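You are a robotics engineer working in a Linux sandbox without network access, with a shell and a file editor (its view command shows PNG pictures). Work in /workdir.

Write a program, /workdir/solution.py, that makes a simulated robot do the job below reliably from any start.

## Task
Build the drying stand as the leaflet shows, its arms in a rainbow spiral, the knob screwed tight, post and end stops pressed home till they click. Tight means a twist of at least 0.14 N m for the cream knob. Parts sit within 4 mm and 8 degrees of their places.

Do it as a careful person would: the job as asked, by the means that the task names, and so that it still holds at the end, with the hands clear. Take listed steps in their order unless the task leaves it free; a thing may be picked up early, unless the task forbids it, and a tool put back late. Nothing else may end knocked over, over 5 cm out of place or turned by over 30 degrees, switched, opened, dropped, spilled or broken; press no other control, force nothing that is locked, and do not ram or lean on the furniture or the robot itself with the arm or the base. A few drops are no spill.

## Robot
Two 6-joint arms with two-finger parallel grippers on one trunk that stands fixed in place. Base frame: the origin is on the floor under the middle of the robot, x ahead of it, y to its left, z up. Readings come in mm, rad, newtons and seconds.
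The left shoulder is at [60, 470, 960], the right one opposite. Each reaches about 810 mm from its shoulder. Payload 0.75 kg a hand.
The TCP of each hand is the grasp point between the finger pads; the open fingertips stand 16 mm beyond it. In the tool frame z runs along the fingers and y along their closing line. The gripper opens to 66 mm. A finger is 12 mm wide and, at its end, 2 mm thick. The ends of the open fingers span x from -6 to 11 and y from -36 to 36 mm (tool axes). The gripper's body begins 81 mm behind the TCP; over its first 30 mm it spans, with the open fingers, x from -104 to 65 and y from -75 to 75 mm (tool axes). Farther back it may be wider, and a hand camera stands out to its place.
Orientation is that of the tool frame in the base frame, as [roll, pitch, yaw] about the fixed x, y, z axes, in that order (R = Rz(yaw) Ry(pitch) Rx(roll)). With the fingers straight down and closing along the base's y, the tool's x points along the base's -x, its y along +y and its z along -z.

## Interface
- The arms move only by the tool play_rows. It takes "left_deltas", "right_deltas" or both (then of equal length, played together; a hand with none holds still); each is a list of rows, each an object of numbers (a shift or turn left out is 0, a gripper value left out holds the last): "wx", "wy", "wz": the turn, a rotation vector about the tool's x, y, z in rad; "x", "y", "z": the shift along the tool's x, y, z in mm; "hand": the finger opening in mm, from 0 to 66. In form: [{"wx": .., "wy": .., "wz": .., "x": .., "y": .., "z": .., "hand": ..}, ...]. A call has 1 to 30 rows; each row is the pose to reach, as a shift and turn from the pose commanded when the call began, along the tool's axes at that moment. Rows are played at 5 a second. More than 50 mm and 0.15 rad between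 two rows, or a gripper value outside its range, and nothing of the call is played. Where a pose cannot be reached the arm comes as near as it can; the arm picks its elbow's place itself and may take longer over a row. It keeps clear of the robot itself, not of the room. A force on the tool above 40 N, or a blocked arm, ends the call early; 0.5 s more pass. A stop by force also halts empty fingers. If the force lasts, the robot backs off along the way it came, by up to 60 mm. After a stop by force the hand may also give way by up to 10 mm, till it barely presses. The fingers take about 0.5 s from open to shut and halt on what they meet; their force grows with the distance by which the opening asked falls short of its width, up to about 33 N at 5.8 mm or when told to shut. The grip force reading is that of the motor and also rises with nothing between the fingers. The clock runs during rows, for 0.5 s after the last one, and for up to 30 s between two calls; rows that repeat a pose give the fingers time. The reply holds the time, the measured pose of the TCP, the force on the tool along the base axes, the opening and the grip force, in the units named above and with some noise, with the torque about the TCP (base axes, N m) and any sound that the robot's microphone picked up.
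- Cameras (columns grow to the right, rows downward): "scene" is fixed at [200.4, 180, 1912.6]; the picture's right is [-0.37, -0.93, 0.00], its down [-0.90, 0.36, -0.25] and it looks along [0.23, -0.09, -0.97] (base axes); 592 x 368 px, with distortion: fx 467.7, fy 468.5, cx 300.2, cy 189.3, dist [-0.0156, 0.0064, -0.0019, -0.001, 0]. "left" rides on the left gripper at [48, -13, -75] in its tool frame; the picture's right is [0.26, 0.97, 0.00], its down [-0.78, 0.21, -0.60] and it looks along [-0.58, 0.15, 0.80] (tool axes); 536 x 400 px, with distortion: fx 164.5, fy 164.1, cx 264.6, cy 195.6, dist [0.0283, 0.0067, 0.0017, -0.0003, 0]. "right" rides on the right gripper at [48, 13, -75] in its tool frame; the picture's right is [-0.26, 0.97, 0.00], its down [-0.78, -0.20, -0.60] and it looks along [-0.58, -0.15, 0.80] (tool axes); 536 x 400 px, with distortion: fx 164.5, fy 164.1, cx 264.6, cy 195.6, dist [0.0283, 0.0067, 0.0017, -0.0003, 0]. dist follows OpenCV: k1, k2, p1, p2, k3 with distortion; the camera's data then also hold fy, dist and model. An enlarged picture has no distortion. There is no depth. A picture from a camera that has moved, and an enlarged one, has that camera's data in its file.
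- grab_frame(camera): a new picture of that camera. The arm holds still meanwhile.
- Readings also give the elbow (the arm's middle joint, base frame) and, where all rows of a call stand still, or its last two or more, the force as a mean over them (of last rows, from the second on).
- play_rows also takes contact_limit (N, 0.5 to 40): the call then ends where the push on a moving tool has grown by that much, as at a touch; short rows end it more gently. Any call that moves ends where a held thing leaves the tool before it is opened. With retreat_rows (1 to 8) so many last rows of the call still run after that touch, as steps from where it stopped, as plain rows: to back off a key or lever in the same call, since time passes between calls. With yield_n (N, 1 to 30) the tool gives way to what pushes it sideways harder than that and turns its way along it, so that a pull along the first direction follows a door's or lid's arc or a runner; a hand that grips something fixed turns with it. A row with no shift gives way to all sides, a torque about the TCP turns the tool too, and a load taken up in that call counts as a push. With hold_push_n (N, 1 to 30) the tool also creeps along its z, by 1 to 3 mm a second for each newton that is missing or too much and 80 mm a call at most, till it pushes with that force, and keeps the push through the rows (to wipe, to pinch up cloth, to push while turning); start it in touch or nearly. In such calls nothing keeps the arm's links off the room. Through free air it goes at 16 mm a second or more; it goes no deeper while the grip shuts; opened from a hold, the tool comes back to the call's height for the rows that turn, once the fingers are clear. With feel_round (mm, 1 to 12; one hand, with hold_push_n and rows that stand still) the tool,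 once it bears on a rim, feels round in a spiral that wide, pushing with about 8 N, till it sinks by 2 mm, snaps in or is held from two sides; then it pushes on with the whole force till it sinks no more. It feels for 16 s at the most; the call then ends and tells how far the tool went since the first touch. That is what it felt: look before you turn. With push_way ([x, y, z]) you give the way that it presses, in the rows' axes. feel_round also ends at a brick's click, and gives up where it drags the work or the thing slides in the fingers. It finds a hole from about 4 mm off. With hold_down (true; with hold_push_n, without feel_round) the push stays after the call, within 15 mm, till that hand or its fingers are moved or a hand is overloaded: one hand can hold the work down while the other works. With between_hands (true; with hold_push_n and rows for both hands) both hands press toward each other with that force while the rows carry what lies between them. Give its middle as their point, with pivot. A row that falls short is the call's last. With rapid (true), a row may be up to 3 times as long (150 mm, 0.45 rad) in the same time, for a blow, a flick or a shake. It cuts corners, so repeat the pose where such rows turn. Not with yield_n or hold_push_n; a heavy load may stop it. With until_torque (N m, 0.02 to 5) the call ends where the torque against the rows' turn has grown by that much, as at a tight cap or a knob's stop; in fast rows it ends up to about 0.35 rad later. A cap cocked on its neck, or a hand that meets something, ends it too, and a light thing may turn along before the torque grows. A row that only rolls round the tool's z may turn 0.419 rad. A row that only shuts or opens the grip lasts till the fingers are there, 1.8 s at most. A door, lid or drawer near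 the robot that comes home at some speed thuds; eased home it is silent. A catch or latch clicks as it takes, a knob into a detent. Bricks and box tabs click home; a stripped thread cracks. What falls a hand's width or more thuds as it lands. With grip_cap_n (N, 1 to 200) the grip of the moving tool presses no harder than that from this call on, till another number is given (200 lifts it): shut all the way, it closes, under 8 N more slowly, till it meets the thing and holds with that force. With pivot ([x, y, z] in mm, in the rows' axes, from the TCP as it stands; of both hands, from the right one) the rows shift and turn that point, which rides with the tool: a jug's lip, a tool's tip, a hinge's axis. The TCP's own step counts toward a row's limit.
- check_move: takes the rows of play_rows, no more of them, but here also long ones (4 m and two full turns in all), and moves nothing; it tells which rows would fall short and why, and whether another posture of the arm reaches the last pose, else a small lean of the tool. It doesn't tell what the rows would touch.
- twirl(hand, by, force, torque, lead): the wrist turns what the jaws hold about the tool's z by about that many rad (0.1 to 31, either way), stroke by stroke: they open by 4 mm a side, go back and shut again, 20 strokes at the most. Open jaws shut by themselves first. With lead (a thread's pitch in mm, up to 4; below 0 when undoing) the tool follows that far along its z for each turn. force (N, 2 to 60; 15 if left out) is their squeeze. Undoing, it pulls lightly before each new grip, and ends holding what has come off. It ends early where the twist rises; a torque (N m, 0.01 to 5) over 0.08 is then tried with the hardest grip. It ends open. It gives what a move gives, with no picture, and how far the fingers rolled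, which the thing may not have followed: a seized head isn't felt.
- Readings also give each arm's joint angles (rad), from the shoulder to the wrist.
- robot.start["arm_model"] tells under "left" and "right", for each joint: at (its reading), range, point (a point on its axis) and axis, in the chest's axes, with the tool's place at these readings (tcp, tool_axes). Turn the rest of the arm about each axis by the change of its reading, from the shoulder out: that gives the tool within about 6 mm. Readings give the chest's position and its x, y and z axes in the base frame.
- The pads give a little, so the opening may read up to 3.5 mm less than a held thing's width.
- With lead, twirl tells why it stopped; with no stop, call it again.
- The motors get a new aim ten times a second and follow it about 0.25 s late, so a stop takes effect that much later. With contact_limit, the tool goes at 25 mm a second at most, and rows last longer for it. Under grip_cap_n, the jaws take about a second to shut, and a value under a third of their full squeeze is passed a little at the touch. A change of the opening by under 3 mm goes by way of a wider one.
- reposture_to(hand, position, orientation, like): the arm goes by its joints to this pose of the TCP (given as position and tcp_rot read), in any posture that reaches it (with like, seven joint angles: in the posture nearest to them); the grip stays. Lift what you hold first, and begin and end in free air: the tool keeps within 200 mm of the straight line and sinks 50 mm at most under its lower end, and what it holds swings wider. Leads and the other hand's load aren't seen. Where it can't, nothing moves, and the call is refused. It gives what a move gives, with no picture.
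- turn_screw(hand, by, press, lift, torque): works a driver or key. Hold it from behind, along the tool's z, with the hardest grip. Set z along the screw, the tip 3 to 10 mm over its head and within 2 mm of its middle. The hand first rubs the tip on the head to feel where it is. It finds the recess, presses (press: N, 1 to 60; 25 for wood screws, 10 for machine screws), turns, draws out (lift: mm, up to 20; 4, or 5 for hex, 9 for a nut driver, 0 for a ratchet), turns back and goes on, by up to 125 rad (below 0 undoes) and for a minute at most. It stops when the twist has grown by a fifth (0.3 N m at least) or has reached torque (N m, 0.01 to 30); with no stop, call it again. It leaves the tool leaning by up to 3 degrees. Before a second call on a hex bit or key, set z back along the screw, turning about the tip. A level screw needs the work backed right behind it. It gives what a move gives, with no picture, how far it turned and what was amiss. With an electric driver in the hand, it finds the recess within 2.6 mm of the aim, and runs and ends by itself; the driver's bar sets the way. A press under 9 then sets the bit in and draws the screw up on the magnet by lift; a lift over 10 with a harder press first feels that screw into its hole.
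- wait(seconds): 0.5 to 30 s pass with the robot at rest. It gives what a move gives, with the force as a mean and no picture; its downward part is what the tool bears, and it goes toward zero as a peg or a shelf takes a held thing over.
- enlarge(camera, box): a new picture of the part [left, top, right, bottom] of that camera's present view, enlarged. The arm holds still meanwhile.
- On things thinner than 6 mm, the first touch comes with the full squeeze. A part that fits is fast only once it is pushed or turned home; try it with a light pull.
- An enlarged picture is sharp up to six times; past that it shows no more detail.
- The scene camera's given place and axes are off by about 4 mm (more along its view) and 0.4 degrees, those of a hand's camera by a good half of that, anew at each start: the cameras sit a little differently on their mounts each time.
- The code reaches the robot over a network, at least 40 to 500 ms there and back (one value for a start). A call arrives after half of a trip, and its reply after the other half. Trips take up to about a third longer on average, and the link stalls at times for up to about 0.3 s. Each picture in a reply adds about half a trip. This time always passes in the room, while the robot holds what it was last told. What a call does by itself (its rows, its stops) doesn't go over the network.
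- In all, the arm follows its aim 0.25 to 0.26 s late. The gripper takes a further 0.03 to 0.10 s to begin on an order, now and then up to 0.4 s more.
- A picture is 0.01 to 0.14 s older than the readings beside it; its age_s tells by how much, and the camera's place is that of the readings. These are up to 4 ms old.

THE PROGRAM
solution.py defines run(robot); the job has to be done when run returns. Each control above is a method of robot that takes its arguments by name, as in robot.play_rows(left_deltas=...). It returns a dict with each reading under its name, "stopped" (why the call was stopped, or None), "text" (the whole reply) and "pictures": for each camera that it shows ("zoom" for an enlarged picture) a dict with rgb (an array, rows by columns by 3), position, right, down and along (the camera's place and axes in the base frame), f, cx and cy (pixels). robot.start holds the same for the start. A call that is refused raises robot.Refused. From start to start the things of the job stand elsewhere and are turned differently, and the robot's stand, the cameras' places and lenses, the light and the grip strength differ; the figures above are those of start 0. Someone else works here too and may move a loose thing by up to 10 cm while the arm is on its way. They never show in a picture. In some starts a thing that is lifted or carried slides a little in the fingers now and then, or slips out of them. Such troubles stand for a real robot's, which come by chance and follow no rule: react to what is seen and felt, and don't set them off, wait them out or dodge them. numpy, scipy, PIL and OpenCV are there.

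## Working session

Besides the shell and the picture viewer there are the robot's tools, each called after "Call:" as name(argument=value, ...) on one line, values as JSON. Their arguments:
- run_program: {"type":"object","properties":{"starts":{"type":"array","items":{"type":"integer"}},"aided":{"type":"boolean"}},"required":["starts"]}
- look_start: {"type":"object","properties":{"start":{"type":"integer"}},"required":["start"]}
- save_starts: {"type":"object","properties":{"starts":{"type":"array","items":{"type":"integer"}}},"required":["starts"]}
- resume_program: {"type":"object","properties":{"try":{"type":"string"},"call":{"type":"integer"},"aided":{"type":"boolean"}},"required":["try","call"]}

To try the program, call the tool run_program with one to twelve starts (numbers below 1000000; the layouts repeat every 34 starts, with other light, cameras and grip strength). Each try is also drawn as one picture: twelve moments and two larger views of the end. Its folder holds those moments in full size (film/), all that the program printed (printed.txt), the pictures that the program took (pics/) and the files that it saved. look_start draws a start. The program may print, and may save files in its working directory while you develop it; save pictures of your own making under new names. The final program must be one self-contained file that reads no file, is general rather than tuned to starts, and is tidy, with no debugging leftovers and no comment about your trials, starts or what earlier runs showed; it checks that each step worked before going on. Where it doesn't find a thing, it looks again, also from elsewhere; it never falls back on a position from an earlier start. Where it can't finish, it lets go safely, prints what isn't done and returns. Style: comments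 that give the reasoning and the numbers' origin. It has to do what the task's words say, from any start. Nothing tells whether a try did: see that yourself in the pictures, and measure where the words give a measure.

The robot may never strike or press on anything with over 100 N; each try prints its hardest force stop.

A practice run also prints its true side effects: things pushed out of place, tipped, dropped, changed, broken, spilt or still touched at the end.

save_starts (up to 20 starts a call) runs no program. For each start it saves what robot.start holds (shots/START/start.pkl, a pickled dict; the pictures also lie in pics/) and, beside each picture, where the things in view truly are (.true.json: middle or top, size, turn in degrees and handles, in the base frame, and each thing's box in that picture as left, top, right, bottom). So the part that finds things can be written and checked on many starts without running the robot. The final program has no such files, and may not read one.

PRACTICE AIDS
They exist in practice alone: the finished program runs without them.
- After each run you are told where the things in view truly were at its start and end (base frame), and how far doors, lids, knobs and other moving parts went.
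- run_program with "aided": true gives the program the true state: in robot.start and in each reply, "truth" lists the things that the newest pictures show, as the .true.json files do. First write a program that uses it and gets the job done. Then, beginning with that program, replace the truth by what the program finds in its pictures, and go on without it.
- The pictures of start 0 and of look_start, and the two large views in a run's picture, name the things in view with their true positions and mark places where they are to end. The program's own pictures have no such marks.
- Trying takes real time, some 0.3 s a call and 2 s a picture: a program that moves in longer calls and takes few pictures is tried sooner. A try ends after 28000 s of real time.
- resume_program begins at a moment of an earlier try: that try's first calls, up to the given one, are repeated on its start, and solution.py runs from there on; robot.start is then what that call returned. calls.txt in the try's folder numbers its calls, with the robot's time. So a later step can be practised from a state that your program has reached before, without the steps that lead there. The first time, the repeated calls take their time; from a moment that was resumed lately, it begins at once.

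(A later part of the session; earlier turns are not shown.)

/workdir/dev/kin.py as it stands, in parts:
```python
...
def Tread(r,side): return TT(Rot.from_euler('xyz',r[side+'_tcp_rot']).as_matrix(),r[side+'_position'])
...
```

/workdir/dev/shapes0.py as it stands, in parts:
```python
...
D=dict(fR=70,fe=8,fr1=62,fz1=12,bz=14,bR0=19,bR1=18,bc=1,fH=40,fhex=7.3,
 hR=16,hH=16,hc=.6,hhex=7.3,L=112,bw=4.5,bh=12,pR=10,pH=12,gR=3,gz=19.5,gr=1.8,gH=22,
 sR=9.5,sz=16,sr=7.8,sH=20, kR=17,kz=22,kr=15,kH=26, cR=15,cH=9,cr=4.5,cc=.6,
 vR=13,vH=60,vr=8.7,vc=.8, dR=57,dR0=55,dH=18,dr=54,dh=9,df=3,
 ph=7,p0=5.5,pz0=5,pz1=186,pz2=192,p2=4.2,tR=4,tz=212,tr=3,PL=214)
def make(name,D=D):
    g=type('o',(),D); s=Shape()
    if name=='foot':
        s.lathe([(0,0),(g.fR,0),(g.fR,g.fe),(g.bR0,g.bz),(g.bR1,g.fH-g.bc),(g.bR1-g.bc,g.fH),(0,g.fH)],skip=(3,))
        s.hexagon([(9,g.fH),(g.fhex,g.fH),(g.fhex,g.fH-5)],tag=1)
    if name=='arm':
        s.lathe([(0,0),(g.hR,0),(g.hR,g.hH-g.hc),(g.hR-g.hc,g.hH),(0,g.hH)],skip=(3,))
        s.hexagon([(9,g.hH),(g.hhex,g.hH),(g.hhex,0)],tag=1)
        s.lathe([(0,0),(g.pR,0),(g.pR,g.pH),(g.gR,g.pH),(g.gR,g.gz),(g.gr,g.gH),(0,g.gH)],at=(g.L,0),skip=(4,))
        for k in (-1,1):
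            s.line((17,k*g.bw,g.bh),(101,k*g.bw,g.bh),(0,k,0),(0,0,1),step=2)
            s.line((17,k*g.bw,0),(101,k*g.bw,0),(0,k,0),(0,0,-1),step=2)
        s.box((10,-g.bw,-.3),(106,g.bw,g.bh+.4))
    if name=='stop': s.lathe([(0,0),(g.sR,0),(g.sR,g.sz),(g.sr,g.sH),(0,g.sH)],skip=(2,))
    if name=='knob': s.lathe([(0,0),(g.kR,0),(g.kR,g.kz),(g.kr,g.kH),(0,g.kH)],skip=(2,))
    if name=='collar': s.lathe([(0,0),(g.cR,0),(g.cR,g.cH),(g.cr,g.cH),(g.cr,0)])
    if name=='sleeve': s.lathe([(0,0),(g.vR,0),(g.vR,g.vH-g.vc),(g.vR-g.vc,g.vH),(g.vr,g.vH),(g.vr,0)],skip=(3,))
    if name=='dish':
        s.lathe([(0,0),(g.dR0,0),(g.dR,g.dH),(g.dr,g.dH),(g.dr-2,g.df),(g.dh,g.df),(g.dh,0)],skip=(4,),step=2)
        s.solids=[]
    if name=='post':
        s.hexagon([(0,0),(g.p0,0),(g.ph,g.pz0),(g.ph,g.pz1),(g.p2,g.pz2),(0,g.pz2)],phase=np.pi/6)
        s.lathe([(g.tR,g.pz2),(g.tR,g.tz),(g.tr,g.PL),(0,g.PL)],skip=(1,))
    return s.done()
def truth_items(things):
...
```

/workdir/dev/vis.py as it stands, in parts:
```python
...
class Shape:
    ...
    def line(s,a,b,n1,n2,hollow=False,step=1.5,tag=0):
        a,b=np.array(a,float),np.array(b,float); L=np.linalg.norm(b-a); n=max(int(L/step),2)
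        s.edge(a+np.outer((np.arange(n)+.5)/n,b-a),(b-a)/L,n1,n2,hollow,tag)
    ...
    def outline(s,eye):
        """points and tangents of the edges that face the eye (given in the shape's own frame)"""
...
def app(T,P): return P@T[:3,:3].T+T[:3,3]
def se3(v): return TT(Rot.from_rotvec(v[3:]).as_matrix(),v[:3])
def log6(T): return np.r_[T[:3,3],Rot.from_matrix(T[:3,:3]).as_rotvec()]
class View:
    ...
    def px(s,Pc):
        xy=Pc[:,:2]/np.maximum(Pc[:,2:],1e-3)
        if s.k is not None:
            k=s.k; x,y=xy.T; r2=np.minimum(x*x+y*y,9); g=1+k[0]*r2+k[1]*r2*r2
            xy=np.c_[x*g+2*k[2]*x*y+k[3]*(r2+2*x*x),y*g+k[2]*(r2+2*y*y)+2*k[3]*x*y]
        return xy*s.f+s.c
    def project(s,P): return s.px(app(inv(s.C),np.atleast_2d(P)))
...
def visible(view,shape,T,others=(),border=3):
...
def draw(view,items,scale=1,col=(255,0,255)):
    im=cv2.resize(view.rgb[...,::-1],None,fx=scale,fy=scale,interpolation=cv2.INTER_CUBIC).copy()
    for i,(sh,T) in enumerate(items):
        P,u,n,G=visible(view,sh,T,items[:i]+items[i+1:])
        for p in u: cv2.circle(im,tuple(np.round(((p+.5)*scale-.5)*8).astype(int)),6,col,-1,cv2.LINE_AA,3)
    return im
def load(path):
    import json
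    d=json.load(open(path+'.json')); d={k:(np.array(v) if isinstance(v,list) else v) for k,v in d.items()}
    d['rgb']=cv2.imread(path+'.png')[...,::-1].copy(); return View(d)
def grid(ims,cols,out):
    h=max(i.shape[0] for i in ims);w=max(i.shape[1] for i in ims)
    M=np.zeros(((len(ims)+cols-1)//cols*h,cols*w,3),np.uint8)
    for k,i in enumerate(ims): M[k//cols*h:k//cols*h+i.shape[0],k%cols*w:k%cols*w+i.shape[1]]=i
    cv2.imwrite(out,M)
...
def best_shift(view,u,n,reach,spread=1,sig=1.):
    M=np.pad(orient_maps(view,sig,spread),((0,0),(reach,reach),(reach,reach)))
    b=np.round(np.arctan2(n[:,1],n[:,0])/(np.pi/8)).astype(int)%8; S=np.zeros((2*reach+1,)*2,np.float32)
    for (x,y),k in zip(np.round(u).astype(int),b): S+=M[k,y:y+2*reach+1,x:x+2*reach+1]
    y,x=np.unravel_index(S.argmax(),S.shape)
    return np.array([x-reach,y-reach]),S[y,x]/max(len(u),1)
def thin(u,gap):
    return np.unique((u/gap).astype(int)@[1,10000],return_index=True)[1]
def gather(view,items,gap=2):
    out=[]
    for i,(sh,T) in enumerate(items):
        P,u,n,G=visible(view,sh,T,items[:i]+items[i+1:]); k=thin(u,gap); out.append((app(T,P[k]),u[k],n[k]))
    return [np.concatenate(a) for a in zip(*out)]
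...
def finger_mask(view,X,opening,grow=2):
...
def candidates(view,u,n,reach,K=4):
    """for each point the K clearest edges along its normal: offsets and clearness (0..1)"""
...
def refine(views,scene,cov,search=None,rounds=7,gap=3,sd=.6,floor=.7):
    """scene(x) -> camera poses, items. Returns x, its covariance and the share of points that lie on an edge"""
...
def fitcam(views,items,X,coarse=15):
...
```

View /tmp/a.png

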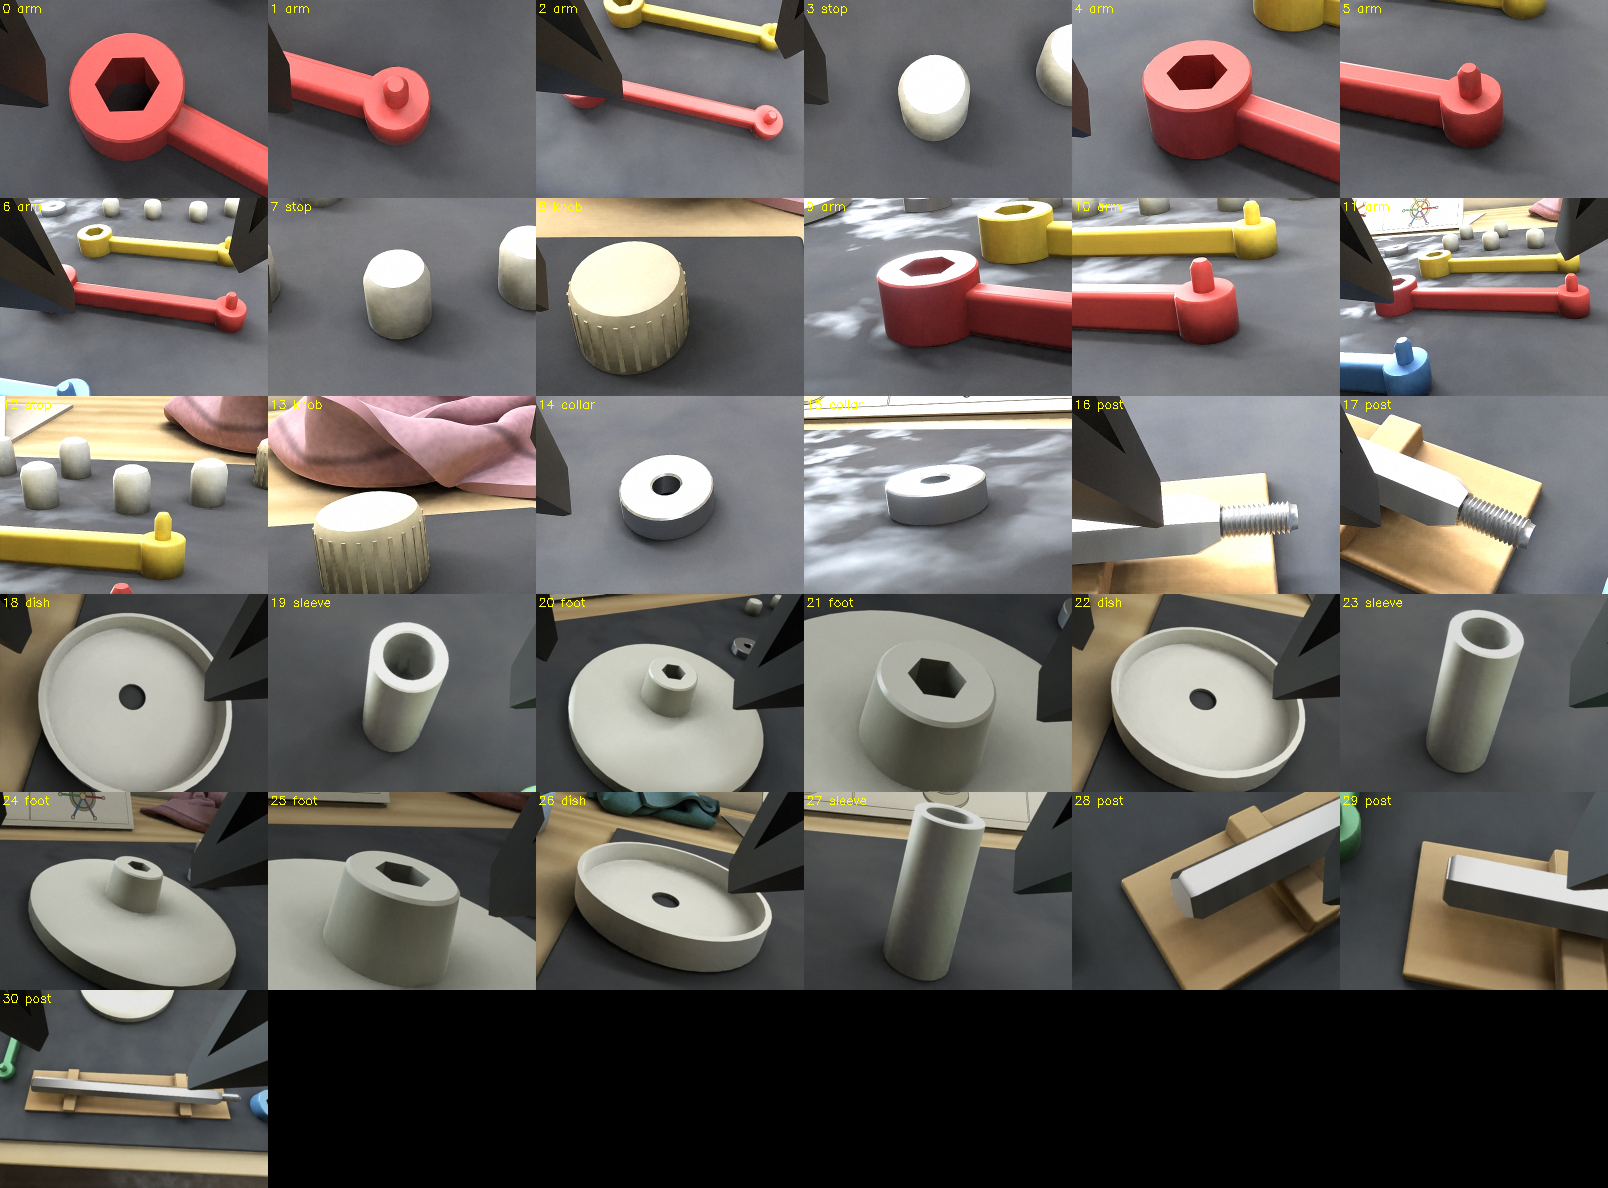

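```bash
cd /workdir/dev; cat > t4.py <<'E'
from shapes0 import *
import pickle,sys,json,os
from scipy.spatial import cKDTree
np.set_printoptions(precision=2,suppress=True,linewidth=150)
log,dims,truth=pickle.load(open('../runs/007_start0/log.pkl','rb'))
free=dict(arm='hH hc hhex L bw bh pR pH gR gz gr'.split(),stop='sz sr sH'.split(),knob='kR kz kr kH'.split(),collar='cH cr'.split(),sleeve='vR vr vc'.split(),
 dish='dR0 dH dr dh df'.split(),foot='fe bz bR0 bR1 bc fhex'.split(),post='p0 pz0 pz1 pz2 p2 tR tr'.split())
D.update(pR=9,L=113,bw=4,hH=18,kR=20,kr=18,kH=28,kz=25,fe=10,bR0=21,bR1=18,bc=1.5,pz1=184,p2=4,bz=16)
if os.path.exists('dims.json'): D.update(json.load(open('dims.json')))
ims=[]
for name in sys.argv[1:]:
    obs=[]
    for (side,n,To,f,z,C) in dims:
        if n!=name: continue
        r=[l[2] for l in log if l[3] is f][0]
        vs=[View(f),View(z)]; X=inv(Tread(r,side))@vs[0].read
        for v in vs: v.C=C; v.mask=finger_mask(v,X,66)
        if name=='knob':
            best=(0,)
            for dx in range(-30,31,4):
                for dy in range(-30,31,4):
                    T=TT(None,[dx,dy,0])@To; P,u,n_=gather(vs[0],[(make(name),T)])
                    if len(u)>30:
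                        s=best_shift(vs[0],u,n_,0,2)[1]
                        if s>best[0]: best=(s,T)
            To=best[1]
        obs.append([vs,To,C])
    for rd in range(5):
        sh=make(name); data=[]
        for o in obs:
            vs,To,C=o
            x,cov,q=refine(vs,lambda x:([C,C],[(sh,To@se3(x))]),np.diag([5,5,5,.02,.02,.03])**2,np.diag([1,1,1,.003,.003,.01])**2*(1 if rd<2 else .1),rounds=5)
            o[1]=To@se3(x); o.append(q); o[:]=o[:3]
        keys=free[name]; n=len(keys)+6*len(obs); A=np.zeros((n,n)); b=np.zeros(n); shs=[make(name,{**D,k:D[k]+.013}) for k in keys]
        for io,(vs,To,C) in enumerate(obs):
            for v in vs:
                P,u,nn,G=visible(v,sh,To); k=thin(u,3); P,u,nn=P[k],u[k],nn[k]
                if len(P)<5: continue
                J=np.zeros((len(P),n)); e=app(inv(To),C[:3,3])
                for j,s2 in enumerate(shs):
                    Q,Tn,_=s2.outline(e); _,ii=cKDTree(Q).query(P); d=Q[ii]-P; d-=Tn[ii]*(d*Tn[ii]).sum(1)[:,None]; d[np.linalg.norm(d,axis=1)>.03]=0
                    J[:,j]=((v.project(app(To,P+d))-u)*nn).sum(1)/.013
                for j,e_ in enumerate(np.diag([.01]*3+[1e-4]*3)): J[:,len(keys)+6*io+j]=((v.project(app(To@se3(e_),P))-u)*nn).sum(1)/e_.max()
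                s=max((.8,.6,.4,.25,.2)[rd]*v.f[0]/150,.8); O,W=candidates(v,u,nn,np.full(len(u),3*s))
                p=W*np.exp(-.5*(O/s)**2); tot=p.sum(1); w=tot/(tot+.15); t=(p*O).sum(1)/(tot+1e-9)
                A+=J.T@(J*w[:,None]); b+=J.T@(w*t)
        A+=np.diag(1/np.r_[np.full(len(keys),.5),np.tile([2,2,2,.003,.003,.01],len(obs))]**2)
        dx=np.linalg.solve(A,b)
        for j,k in enumerate(keys): D[k]=round(D[k]+float(dx[j]),2)
        for io,o in enumerate(obs): o[1]=o[1]@se3(dx[len(keys)+6*io:][:6])
    print(name,{k:D[k] for k in keys},[o[1][:3,3] for o in obs][:3])
    sel={'arm':(3,4,7),'stop':(1,),'knob':(0,),'collar':(0,),'sleeve':(1,),'dish':(2,),'foot':(2,3),'post':(1,3)}[name]
    for i in sel: ims.append(draw(obs[i][0][1],[(make(name),obs[i][1])],col=(255,255,0) if name=='arm' else (255,0,255))[::-1,::-1])
json.dump(D,open('dims.json','w'))
grid(ims,3,'/tmp/a.png')
E
python3 t4.py arm stop knob collar sleeve dish foot post >/dev/null; python3 t4.py arm stop knob collar sleeve dish foot post
```

```text
arm {'hH': 18.82, 'hc': 0.61, 'hhex': 7.79, 'L': 123.5, 'bw': 4.18, 'bh': 12.63, 'pR': 9.35, 'pH': 13.11, 'gR': 3.01, 'gz': 20.6, 'gr': 2.41} [array([ 447.38, -174.52,  726.03]), array([ 441.99, -170.26,  742.2 ]), array([ 447.36, -173.61,  727.97])]
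stop {'sz': 15.02, 'sr': 8.14, 'sH': 18.43} [array([ 585.44, -260.23,  737.57]), array([ 585.34, -260.31,  738.22]), array([ 584.43, -259.66,  737.42])]
knob {'kR': 20.76, 'kz': 25.52, 'kr': 18.49, 'kH': 26.39} [array([ 663.87, -326.21,  744.94]), array([ 677.58, -373.6 ,  737.  ])]
collar {'cH': 8.83, 'cr': 4.4} [array([581.23, -85.07, 735.53]), array([581.88, -85.33, 736.6 ])]
sleeve {'vR': 13.17, 'vr': 8.71, 'vc': -0.01} [array([566.36, 221.83, 733.44]), array([567.19, 221.67, 734.11]), array([568.6 , 221.89, 735.06])]
dish {'dR0': 55.97, 'dH': 16.08, 'dr': 53.82, 'dh': 8.57, 'df': 1.03} [array([549.1 , 419.28, 738.73]), array([549.01, 419.08, 738.96]), array([549.02, 419.22, 737.76])]
foot {'fe': 11.05, 'bz': 15.73, 'bR0': 18.73, 'bR1': 16.99, 'bc': 1.0, 'fhex': 7.24} [array([545.08,  40.64, 734.89]), array([545.06,  40.24, 733.48]), array([545.1 ,  39.52, 734.64])]
post {'p0': 5.8, 'pz0': 3.34, 'pz1': 185.27, 'pz2': 192.91, 'p2': 4.79, 'tR': 4.08, 'tr': 3.02} [array([386.08, 139.14, 748.25]), array([390.23, 138.98, 761.44]), array([380.1 , 140.44, 757.01])]
```

View /tmp/a.png

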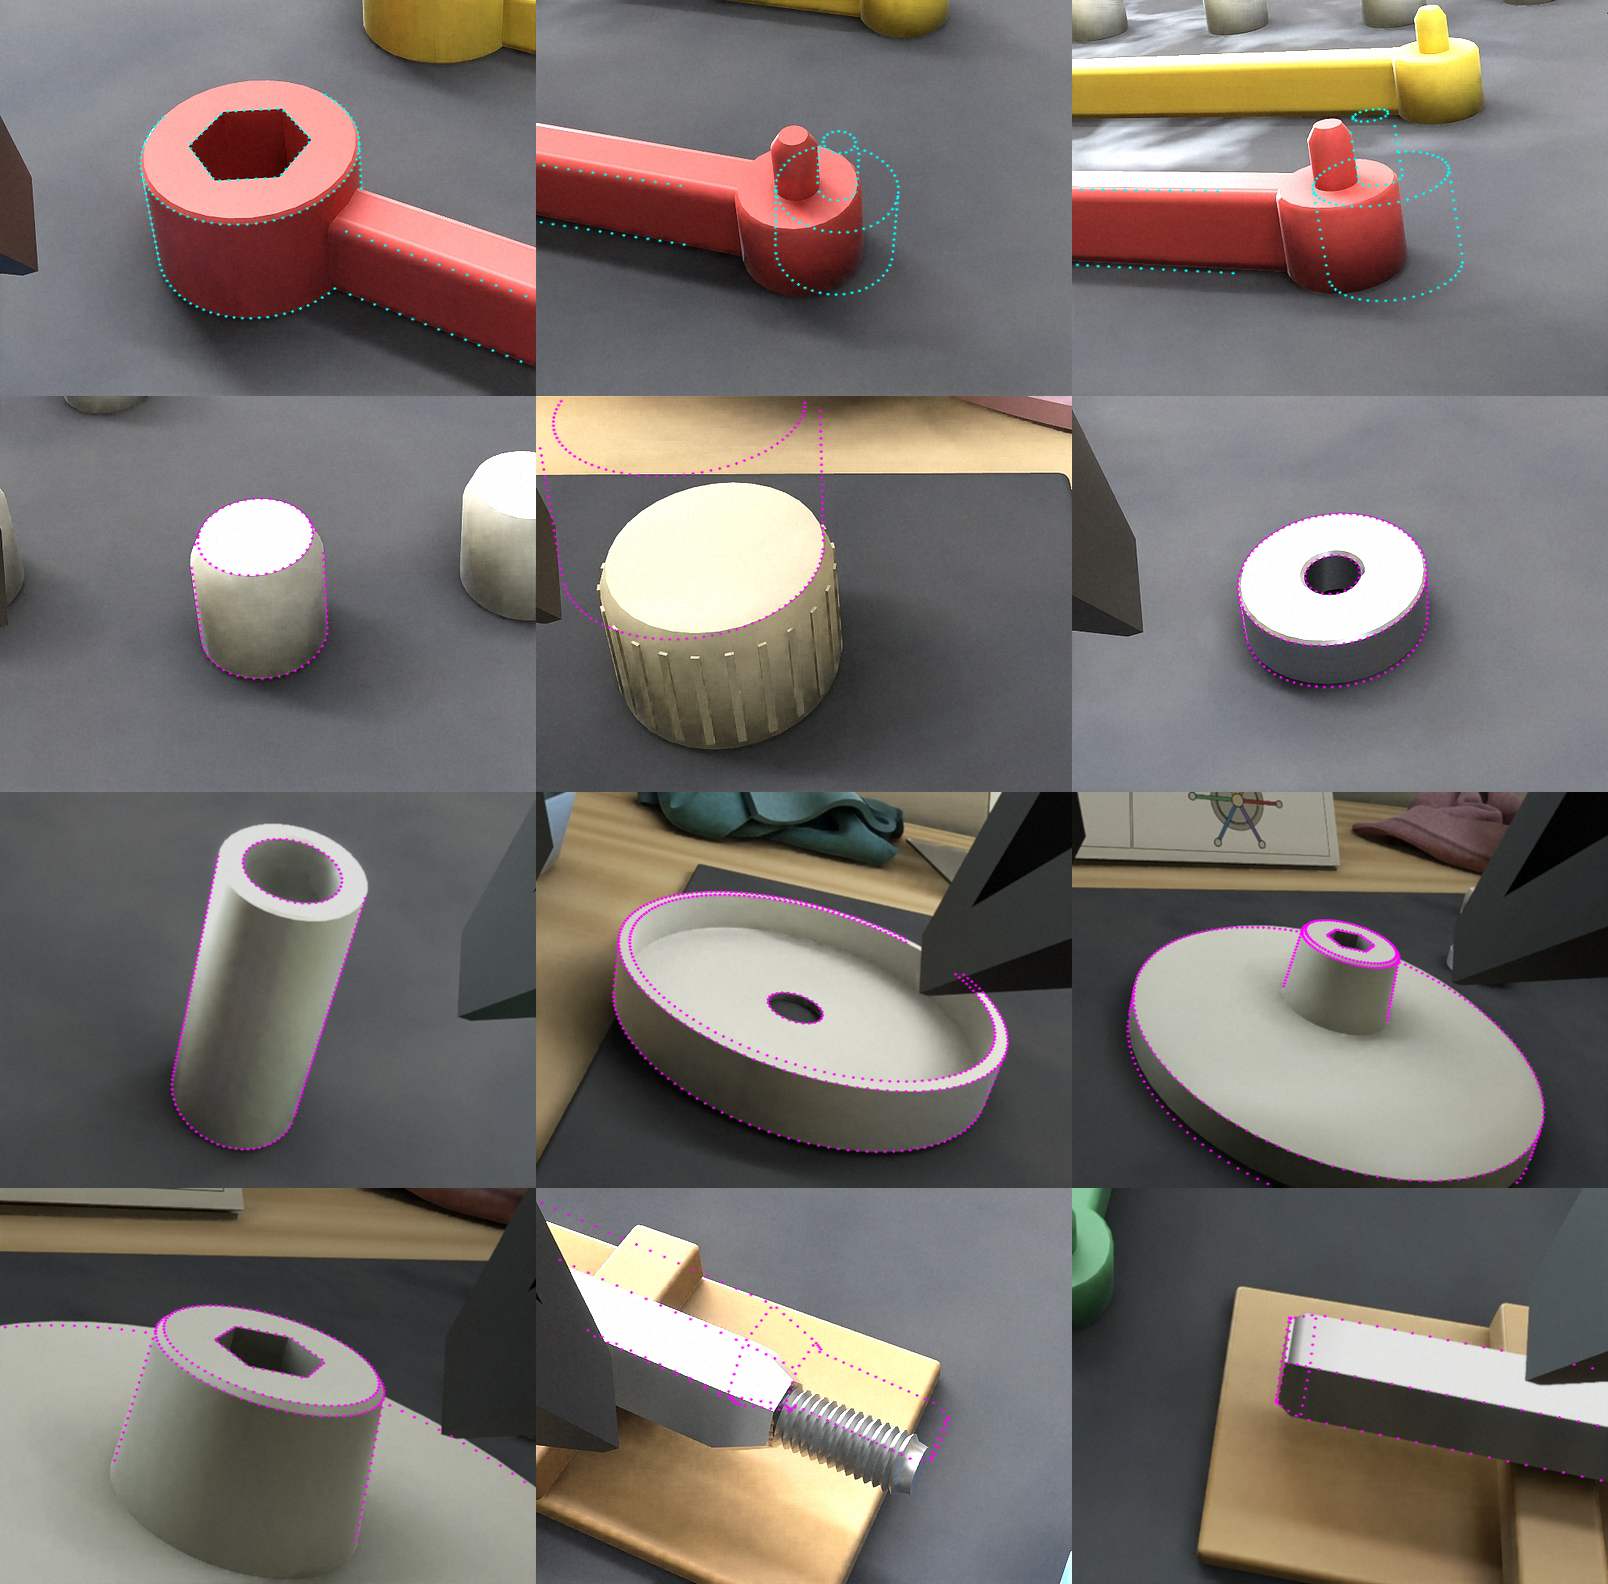

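```bash
cd /workdir/dev; cat > t5.py <<'E'
from shapes0 import *
from scipy.optimize import least_squares
def rect(v,c,z,half,res=.1):
    g=np.arange(-half,half,res); xx,yy=np.meshgrid(g,g)
    P=np.c_[c[0]-yy.ravel(),c[1]-xx.ravel(),np.full(xx.size,z)]; u=v.project(P).astype(np.float32).reshape(len(g),len(g),2)
    return cv2.remap(v.rgb,u[...,0],u[...,1],cv2.INTER_CUBIC)[...,::-1].copy()
ims=[]
for k,c,z,h in [(8,(440,-178),754,24),(8,(439,-291),749,24),(5,(541,42),776,24),(14,(0,0),763,24),(13,(579,-210),756,24),(11,(376,-55),755,24),(7,(563,224),796,24),(9,(576,-84),745,24)]:
    v=load(f'../runs/006_start0/pics/{k:03d}_zoom')
    if k==14:
        d=v.C[:3,:3]@np.r_[(np.array([307,187])-v.c)/v.f,1]; c=v.C[:3,3]+d*(z-v.C[2,3])/d[2]; print(c)
    im=rect(v,c,z,h,.12)
    for i in range(0,49,2):
        p=int(i/.12); L=12 if i%10==0 else 5
        cv2.line(im,(p,200-L),(p,200+L),(0,255,0)); cv2.line(im,(200-L,p),(200+L,p),(0,255,0))
    ims.append(im)
grid(ims,4,'/tmp/a.png')
E
python3 t5.py
```

```text
[ 633.53760242 -326.61842849  763.        ]
```

View /tmp/a.png

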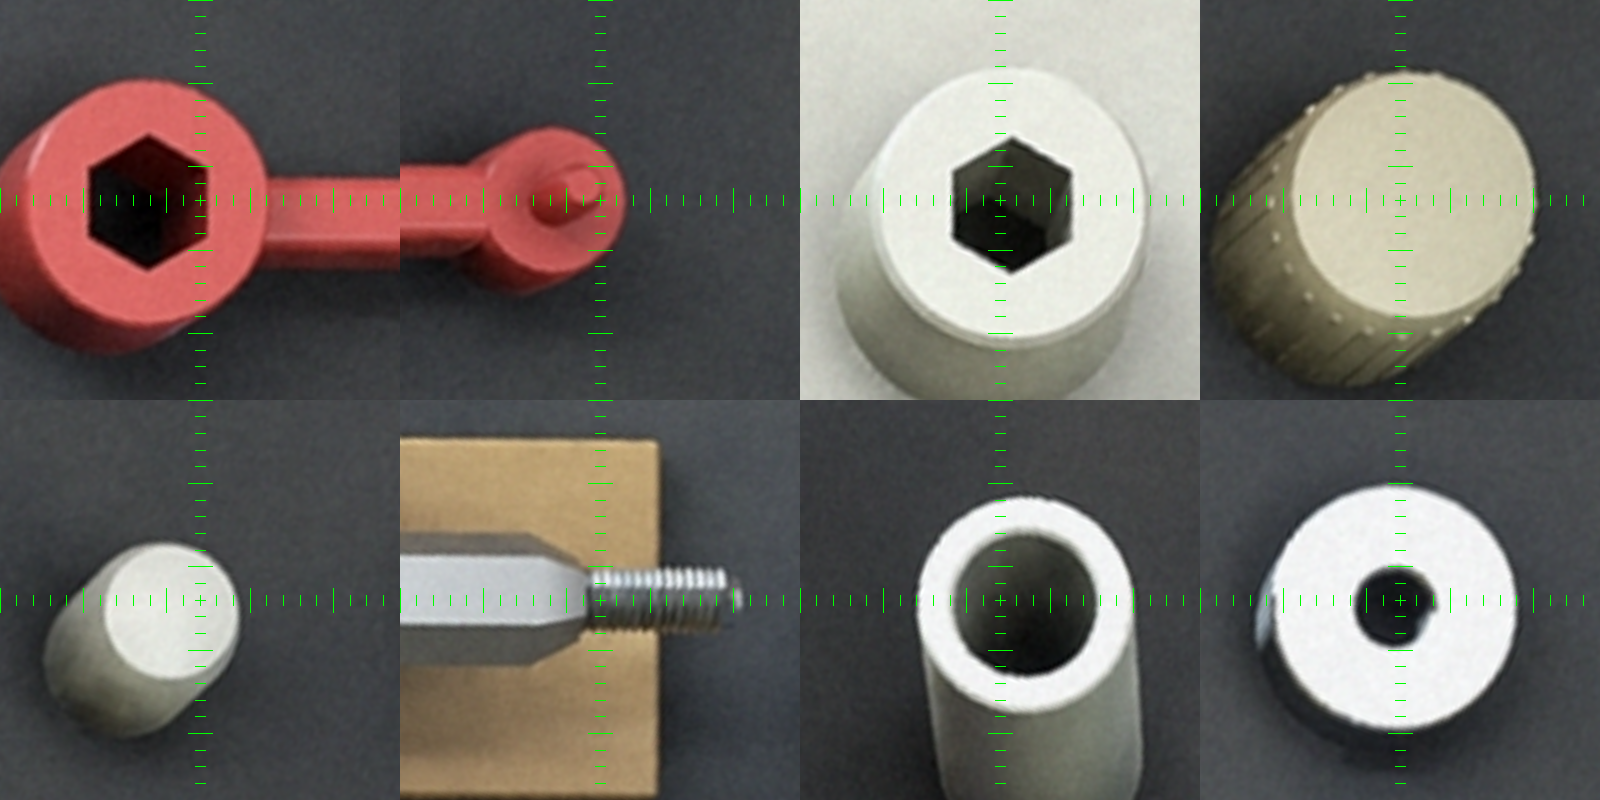

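```bash
cd /workdir/dev; python3 - <<'E'
import json
from shapes0 import D
D.update(hR=15,hH=17.5,hc=.5,hhex=7.25,L=114,bw=4,bh=12,pR=8.8,pH=12,gR=3,gz=19.5,gr=2,sr=8,sR=9.3,sz=16,sH=19,kR=16.5,kr=14.65,kz=21,kH=24,cR=15,cr=4.5,vc=.5,fe=9,bR0=20,bR1=17,bc=1,bz=15,fhex=7.25,
 p0=6,pz0=2,pz1=188.5,pz2=195.5,p2=4,tz=212.5,dR0=56,dH=17,df=2.5,dh=8.7)
json.dump(D,open('dims.json','w'))
E
sed -i 's/(g.hR-g.hc,g.hH),(0,g.hH)\],skip=(3,))/(g.hR-g.hc,g.hH),(0,g.hH)])/; s/(g.vr,g.vH),(g.vr,0)\],skip=(3,))/(g.vr,g.vH),(g.vr,0)])/; s/(17,k/(16,k/g; s/(101,k/(104,k/g' shapes0.py
sed -i "s/stop='sz sr sH'/stop='sz sR sH'/; s/knob='kR kz kr kH'/knob='kR kz kH'/; s/sleeve='vR vr vc'/sleeve='vH vr vc'/; s/bR0 bR1 bc fhex/bR0 bR1 bc fhex fH/; s/T=TT(None,\[dx,dy,0\])@To/T=TT(None,[dx-12,dy+18,0])@To/; s/range(-30,31,4)/range(-12,13,2)/" t4.py
python3 - <<'E'
s=open('t4.py').read()
s=s.replace("        obs.append([vs,To,C])","""        sh=make(name)
        for _ in range(2):
            P,u,n_=gather(vs[1],[(sh,To)])
            d,sc=best_shift(vs[1],u,n_,50,3); dist=np.linalg.norm(P.mean(0)-C[:3,3])
            To=TT(None,C[:3,:2]@(d/vs[1].f*dist))@To
        obs.append([vs,To,C])""")
open('t4.py','w').write(s)
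E
python3 t4.py arm stop knob collar sleeve dish foot post >/dev/null; python3 t4.py arm stop knob collar sleeve dish foot post
```

```text
arm {'hH': 17.95, 'hc': 0.0, 'hhex': 7.45, 'L': 116.9, 'bw': 3.81, 'bh': 12.91, 'pR': 8.84, 'pH': 12.92, 'gR': 3.24, 'gz': 19.9, 'gr': 2.1} [array([ 444.99, -176.26,  733.14]), array([ 442.96, -172.2 ,  730.53]), array([ 445.03, -175.13,  732.49])]
stop {'sz': 14.81, 'sR': 9.35, 'sH': 18.04} [array([ 584.6 , -260.39,  739.9 ]), array([ 583.35, -260.81,  740.34]), array([ 579.21, -260.93,  738.97])]
knob {'kR': 15.26, 'kz': 21.57, 'kH': 21.42} [array([ 644.27, -335.68,  740.83]), array([ 637.2 , -336.87,  739.97])]
collar {'cH': 8.82, 'cr': 4.4} [array([581.2 , -85.09, 735.56]), array([581.87, -85.34, 736.62])]
sleeve {'vH': 59.66, 'vr': 8.57, 'vc': -0.06} [array([565.62, 222.2 , 735.55]), array([565.98, 222.31, 735.76]), array([567.04, 222.73, 736.41])]
dish {'dR0': 55.97, 'dH': 16.08, 'dr': 53.82, 'dh': 8.57, 'df': 1.03} [array([549.1 , 419.28, 738.73]), array([549.01, 419.08, 738.97]), array([549.02, 419.22, 737.76])]
foot {'fe': 9.07, 'bz': 14.85, 'bR0': 18.6, 'bR1': 16.99, 'bc': 1.0, 'fhex': 7.24, 'fH': 37.93} [array([545.03,  40.7 , 736.98]), array([545.04,  40.28, 735.55]), array([544.93,  39.71, 736.77])]
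post {'p0': 5.71, 'pz0': 0.46, 'pz1': 189.22, 'pz2': 195.26, 'p2': 4.13, 'tR': 3.87, 'tr': 2.64} [array([389.45, 142.29, 743.89]), array([379.72, 138.5 , 753.86]), array([380.09, 140.39, 757.  ])]/workdir/dev/vis.py:14: RuntimeWarning: invalid value encountered in divide
  prof=np.array(prof,float); d=np.diff(prof,axis=0); nr=np.c_[d[:,1],-d[:,0]]/np.linalg.norm(d,axis=1)[:,None]
```

View /tmp/a.png

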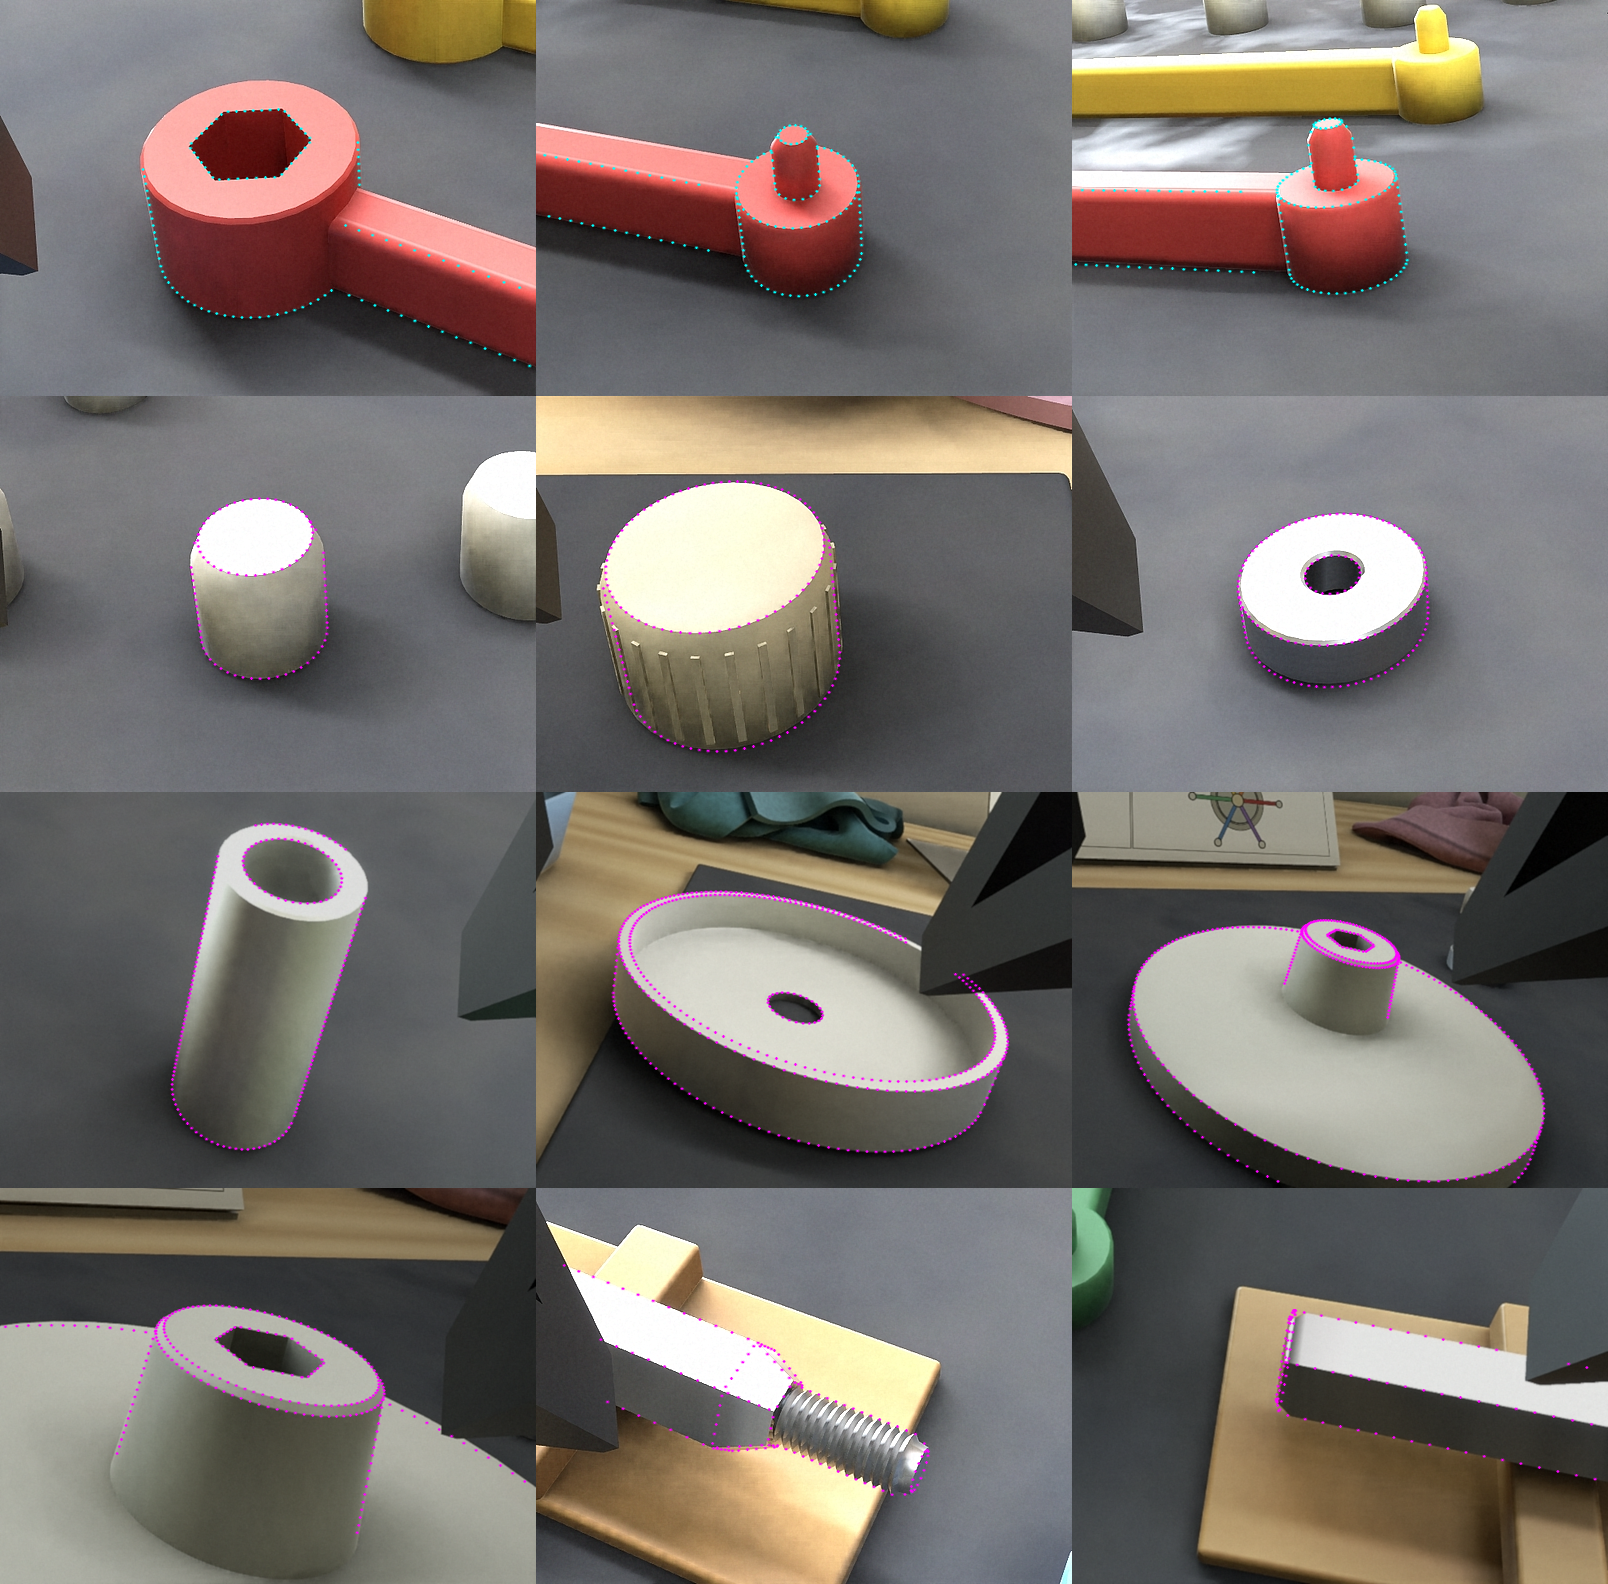

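```bash
cd /workdir/dev; python3 - <<'E'
import json
D=json.load(open('dims.json'))
D.update(hR=15,hH=18,hc=.6,hhex=7.25,L=114,bw=3.8,bh=12.5,pR=8.7,pH=12.5,gR=3.1,gz=19.5,gr=2,gH=22,sr=8,sR=9.3,sz=15.5,sH=18.5,kR=16.3,kr=14.65,kz=20,kH=23,cR=15,cr=4.4,cH=9,vc=.6,vr=8.6,vH=60,fe=9.5,bR0=19,bR1=17,bc=1,bz=14,fhex=7.25,fH=39,
 p0=5.7,pz0=2,pz1=188.5,pz2=195.5,p2=4.1,tz=212.5,tR=3.9,tr=2.7,dR0=56,dH=17.5,df=2.5,dh=8.6,dz0=1,fz0=.5)
json.dump(D,open('dims.json','w'))
s=open('shapes0.py').read()
s=s.replace("g.bh+.4","g.bh").replace("[(0,0),(g.dR0,0),(g.dR,g.dH)","[(0,g.dz0),(g.dR0,g.dz0),(g.dR,g.dH)").replace("[(0,0),(g.fR,0),","[(0,g.fz0),(g.fR,g.fz0),")
s=s.replace("(g.cR,g.cH),(g.cr,g.cH),(g.cr,0)]","(g.cR,g.cH-.6),(g.cR-.6,g.cH),(g.cr+.6,g.cH),(g.cr,g.cH-.6),(g.cr,0)]")
s=s.replace("def make(","import json,os\nif os.path.exists('/workdir/dev/dims.json'): D.update(json.load(open('/workdir/dev/dims.json')))\ndef make(")
open('shapes0.py','w').write(s)
E
cat > t6.py <<'E'
from shapes0 import *
import pickle,sys,json,os
from scipy.spatial import cKDTree
np.set_printoptions(precision=2,suppress=True,linewidth=150)
log,dims,truth=pickle.load(open('../runs/007_start0/log.pkl','rb'))
it=truth_items(truth); it['knob']=('knob',TT(None,[640,-330,736]))
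free=dict(arm='hR hH hhex L bw bh pR pH gR gz gr gH'.split(),stop='sz sr sR sH'.split(),knob='kR kr kH'.split(),collar='cH cr cR'.split(),sleeve='vH vr vR'.split(),
 dish='dR dR0 dH dr dh df dz0'.split(),foot='fR fe fz0 bR0 bR1 fhex fH'.split(),post='pz1 pz2 p2 tR tr'.split())
keys=sum(free.values(),[]); names=list(it); Ts=[it[k][1] for k in names]; kinds=[it[k][0] for k in names]
groups=[]
Xs={}
for side,tag,r,f in log:
    if tag in('cal','close'):
        v=View(f); X=inv(Tread(r,side))@v.read; Xs[side]=X; vs=[v]; C=None
        for d in dims:
            if d[3] is f: vs.append(View(d[4])); C=d[5]
        for w in vs: w.mask=finger_mask(w,X,66)
        groups.append([vs,C,X,r['clock'],side])
if os.path.exists('ba.pkl'):
    Cs,Ts=pickle.load(open('ba.pkl','rb'))
    for g,C in zip(groups,Cs): g[1]=C
else:
    items=[(make(n),T) for n,T in zip(kinds,Ts)]
    for g in groups:
        if g[1] is not None: g[0][0].C=g[1]
        q,_=fitcam(g[0][:1],items,g[2],15 if g[1] is None else 0); g[1]=g[0][0].C
sv=[load(f'../runs/006_start0/pics/{k:03d}_zoom') for k in (5,7,8,9,11,12,13,14)]
if not os.path.exists('ba.pkl'):
    C=sv[0].read; x,_,q=refine(sv,lambda x:([C@se3(x)]*len(sv),items),np.diag([4,4,6,.007,.007,.007])**2,np.diag([3,3,3,.001,.001,.003])**2,rounds=9); print('scene',x,q); Cs=[sv[0].C]
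groups.append([sv,Cs[-1],None,0,'scene'])
T0=[it[k][1] for k in names]
for rd in range(int(sys.argv[1])):
    shs={n:make(n) for n in free}; items=[(shs[n],T) for n,T in zip(kinds,Ts)]
    pert={k:make(n,{**D,k:D[k]+.013}) for n in free for k in free[n]}
    no=len(keys)+3*len(names); n=no+6*len(groups); A=np.zeros((n,n)); b=np.zeros(n); qs=[]
    for ig,(vs,C,X,clock,side) in enumerate(groups):
        qq=[]
        for v in vs:
            v.C=C; v.cache={}
            for i,(sh,To) in enumerate(items):
                if names[i]=='red' and clock>192 or names[i]=='post' and clock>192: continue
                P,u,nn,G=visible(v,sh,To,items[:i]+items[i+1:]); k=thin(u,3); P,u,nn=P[k],u[k],nn[k]
                if len(P)<5: continue
                e=app(inv(To),C[:3,3]); cols=[]; J=[]; Pw=app(To,P); res=v.f[0]/np.linalg.norm(Pw.mean(0)-C[:3,3])
                if res>2:
                  for kk in free[kinds[i]]:
                    Q,Tn,_=pert[kk].outline(e); _,ii=cKDTree(Q).query(P); d=Q[ii]-P; d-=Tn[ii]*(d*Tn[ii]).sum(1)[:,None]; d[np.linalg.norm(d,axis=1)>.03]=0
                    J.append(((v.project(app(To,P+d))-u)*nn).sum(1)/.013); cols.append(keys.index(kk))
                for j,e_ in enumerate(([.01,0,0,0,0,0],[0,.01,0,0,0,0],[0,0,0,0,0,1e-4])):
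                    J.append(((v.project(app(se3(np.array(e_,float)),Pw-To[:3,3])+To[:3,3])-u)*nn).sum(1)/max(e_)); cols.append(len(keys)+3*i+j)
                for j,e_ in enumerate(np.diag([.01]*3+[1e-4]*3)): J.append(((v.px(app(inv(C@se3(e_)),Pw))-u)*nn).sum(1)/e_.max()); cols.append(no+6*ig+j)
                J=np.array(J).T
                s=max(float(sys.argv[2])*res*(3 if names[i]=='knob' and float(sys.argv[2])>.5 else 1),.7); O,W=candidates(v,u,nn,np.full(len(u),3*s))
                p=W*np.exp(-.5*(O/s)**2); tot=p.sum(1); w=tot/(tot+.15); t=(p*O).sum(1)/(tot+1e-9); qq.append(w)
                A[np.ix_(cols,cols)]+=J.T@(J*w[:,None]); b[cols]+=J.T@(w*t)
            v.cache={}
        qs.append(np.concatenate(qq).mean() if qq else 0)
    so=np.concatenate([[5,5,.01] if k=='knob' else [.3,.3,.005] if k in('dish','sleeve','orange','green','blue','collar','post') else [.03,.03,.0005] for k in names])
    cur=np.concatenate([np.r_[(T[:2,3]-T_[:2,3]),log6(T@inv(T_))[5]] for T,T_ in zip(Ts,T0)])
    pr=1/np.r_[np.full(len(keys),.3),so,np.tile([2,2,2,.01,.01,.01],len(groups))]**2; b[len(keys):no]-=cur/so**2
    dx=np.linalg.solve(A+np.diag(pr),b)
    for j,k in enumerate(keys): D[k]=round(D[k]+float(dx[j]),3)
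    for i in range(len(names)):
        d=dx[len(keys)+3*i:][:3]; Ts[i]=TT(Rz(d[2])@Ts[i][:3,:3],Ts[i][:3,3]+[d[0],d[1],0])
    for ig,g in enumerate(groups): g[1]=g[1]@se3(dx[no+6*ig:][:6])
    print(rd,np.mean(qs).round(3),np.abs(dx[:len(keys)]).max().round(2),flush=True)
print(np.array(qs)); print([g[3] for g in groups if len(g[0])>1]); print({k:D[k] for k in keys}); print(Ts[-1][:3,3])
json.dump(D,open('dims.json','w')); pickle.dump(([g[1] for g in groups],Ts),open('ba.pkl','wb'))
items=[(make(n),T) for n,T in zip(kinds,Ts)]; cl=[g for g in groups if len(g[0])==2]; ims=[]
for i in (0,4,5,7,8,14,23,26,24,25,17,29):
    v=cl[i][0][1]; v.C=cl[i][1]; ims.append(draw(v,items,col=(255,255,0) if i<6 else (255,0,255))[::-1,::-1])
grid(ims,3,'/tmp/a.png')
E
rm -f ba.pkl; time python3 t6.py 4 .7 | tail -1; python3 t6.py 4 .35 | tail -1;  python3 t6.py 4 .2
```

```text
[ 643.51 -333.19  736.  ]
[ 643.8 -333.9  736. ]
0 0.761 0.22
1 0.761 0.23
2 0.761 0.24
3 0.761 0.24
[0.79 0.76 0.77 0.81 0.8  0.82 0.78 0.79 0.8  0.78 0.75 0.79 0.8  0.76 0.78 0.8  0.77 0.8  0.78 0.78 0.8  0.79 0.78 0.76 0.79 0.8  0.8  0.75 0.79
 0.65 0.77 0.77 0.74 0.75 0.49 0.78 0.74 0.79 0.81 0.76 0.7  0.73 0.73 0.69 0.79 0.74 0.76 0.73 0.75 0.78 0.71 0.75 0.78 0.74 0.74 0.73 0.76 0.74
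 0.74 0.81 0.78 0.8  0.8  0.8  0.75 0.71 0.75 0.74 0.7  0.73 0.75 0.72 0.76]
[133.6, 137.1, 140.2, 144.2, 148.2, 151.5, 155.1, 158.9, 162.0, 165.6, 169.1, 175.1, 181.7, 187.8, 193.6, 197.5, 201.8, 205.3, 336.8, 340.0, 343.3, 346.8, 350.6, 353.6, 359.3, 365.1, 371.1, 374.2, 380.5, 384.3, 387.9, 0]
{'hR': 15.025, 'hH': 17.701, 'hhex': 7.259, 'L': 114.509, 'bw': 4.112, 'bh': 12.117, 'pR': 8.723, 'pH': 12.585, 'gR': 3.151, 'gz': 19.48, 'gr': 2.025, 'gH': 21.517, 'sz': 14.82, 'sr': 8.071, 'sR': 9.479, 'sH': 18.361, 'kR': 15.149, 'kr': 15.291, 'kH': 22.79, 'cH': 8.707, 'cr': 4.301, 'cR': 15.113, 'vH': 60.02, 'vr': 8.788, 'vR': 13.136, 'dR': 55.831, 'dR0': 54.834, 'dH': 19.414, 'dr': 52.74, 'dh': 8.42, 'df': 4.664, 'dz0': 3.673, 'fR': 70.281, 'fe': 11.086, 'fz0': 1.802, 'bR0': 18.992, 'bR1': 17.062, 'fhex': 7.269, 'fH': 40.111, 'pz1': 190.987, 'pz2': 196.157, 'p2': 4.175, 'tR': 3.502, 'tr': 3.306}
[ 643.9  -334.09  736.  ]
real	1m18.174s
user	1m16.657s
sys	0m1.378s
```

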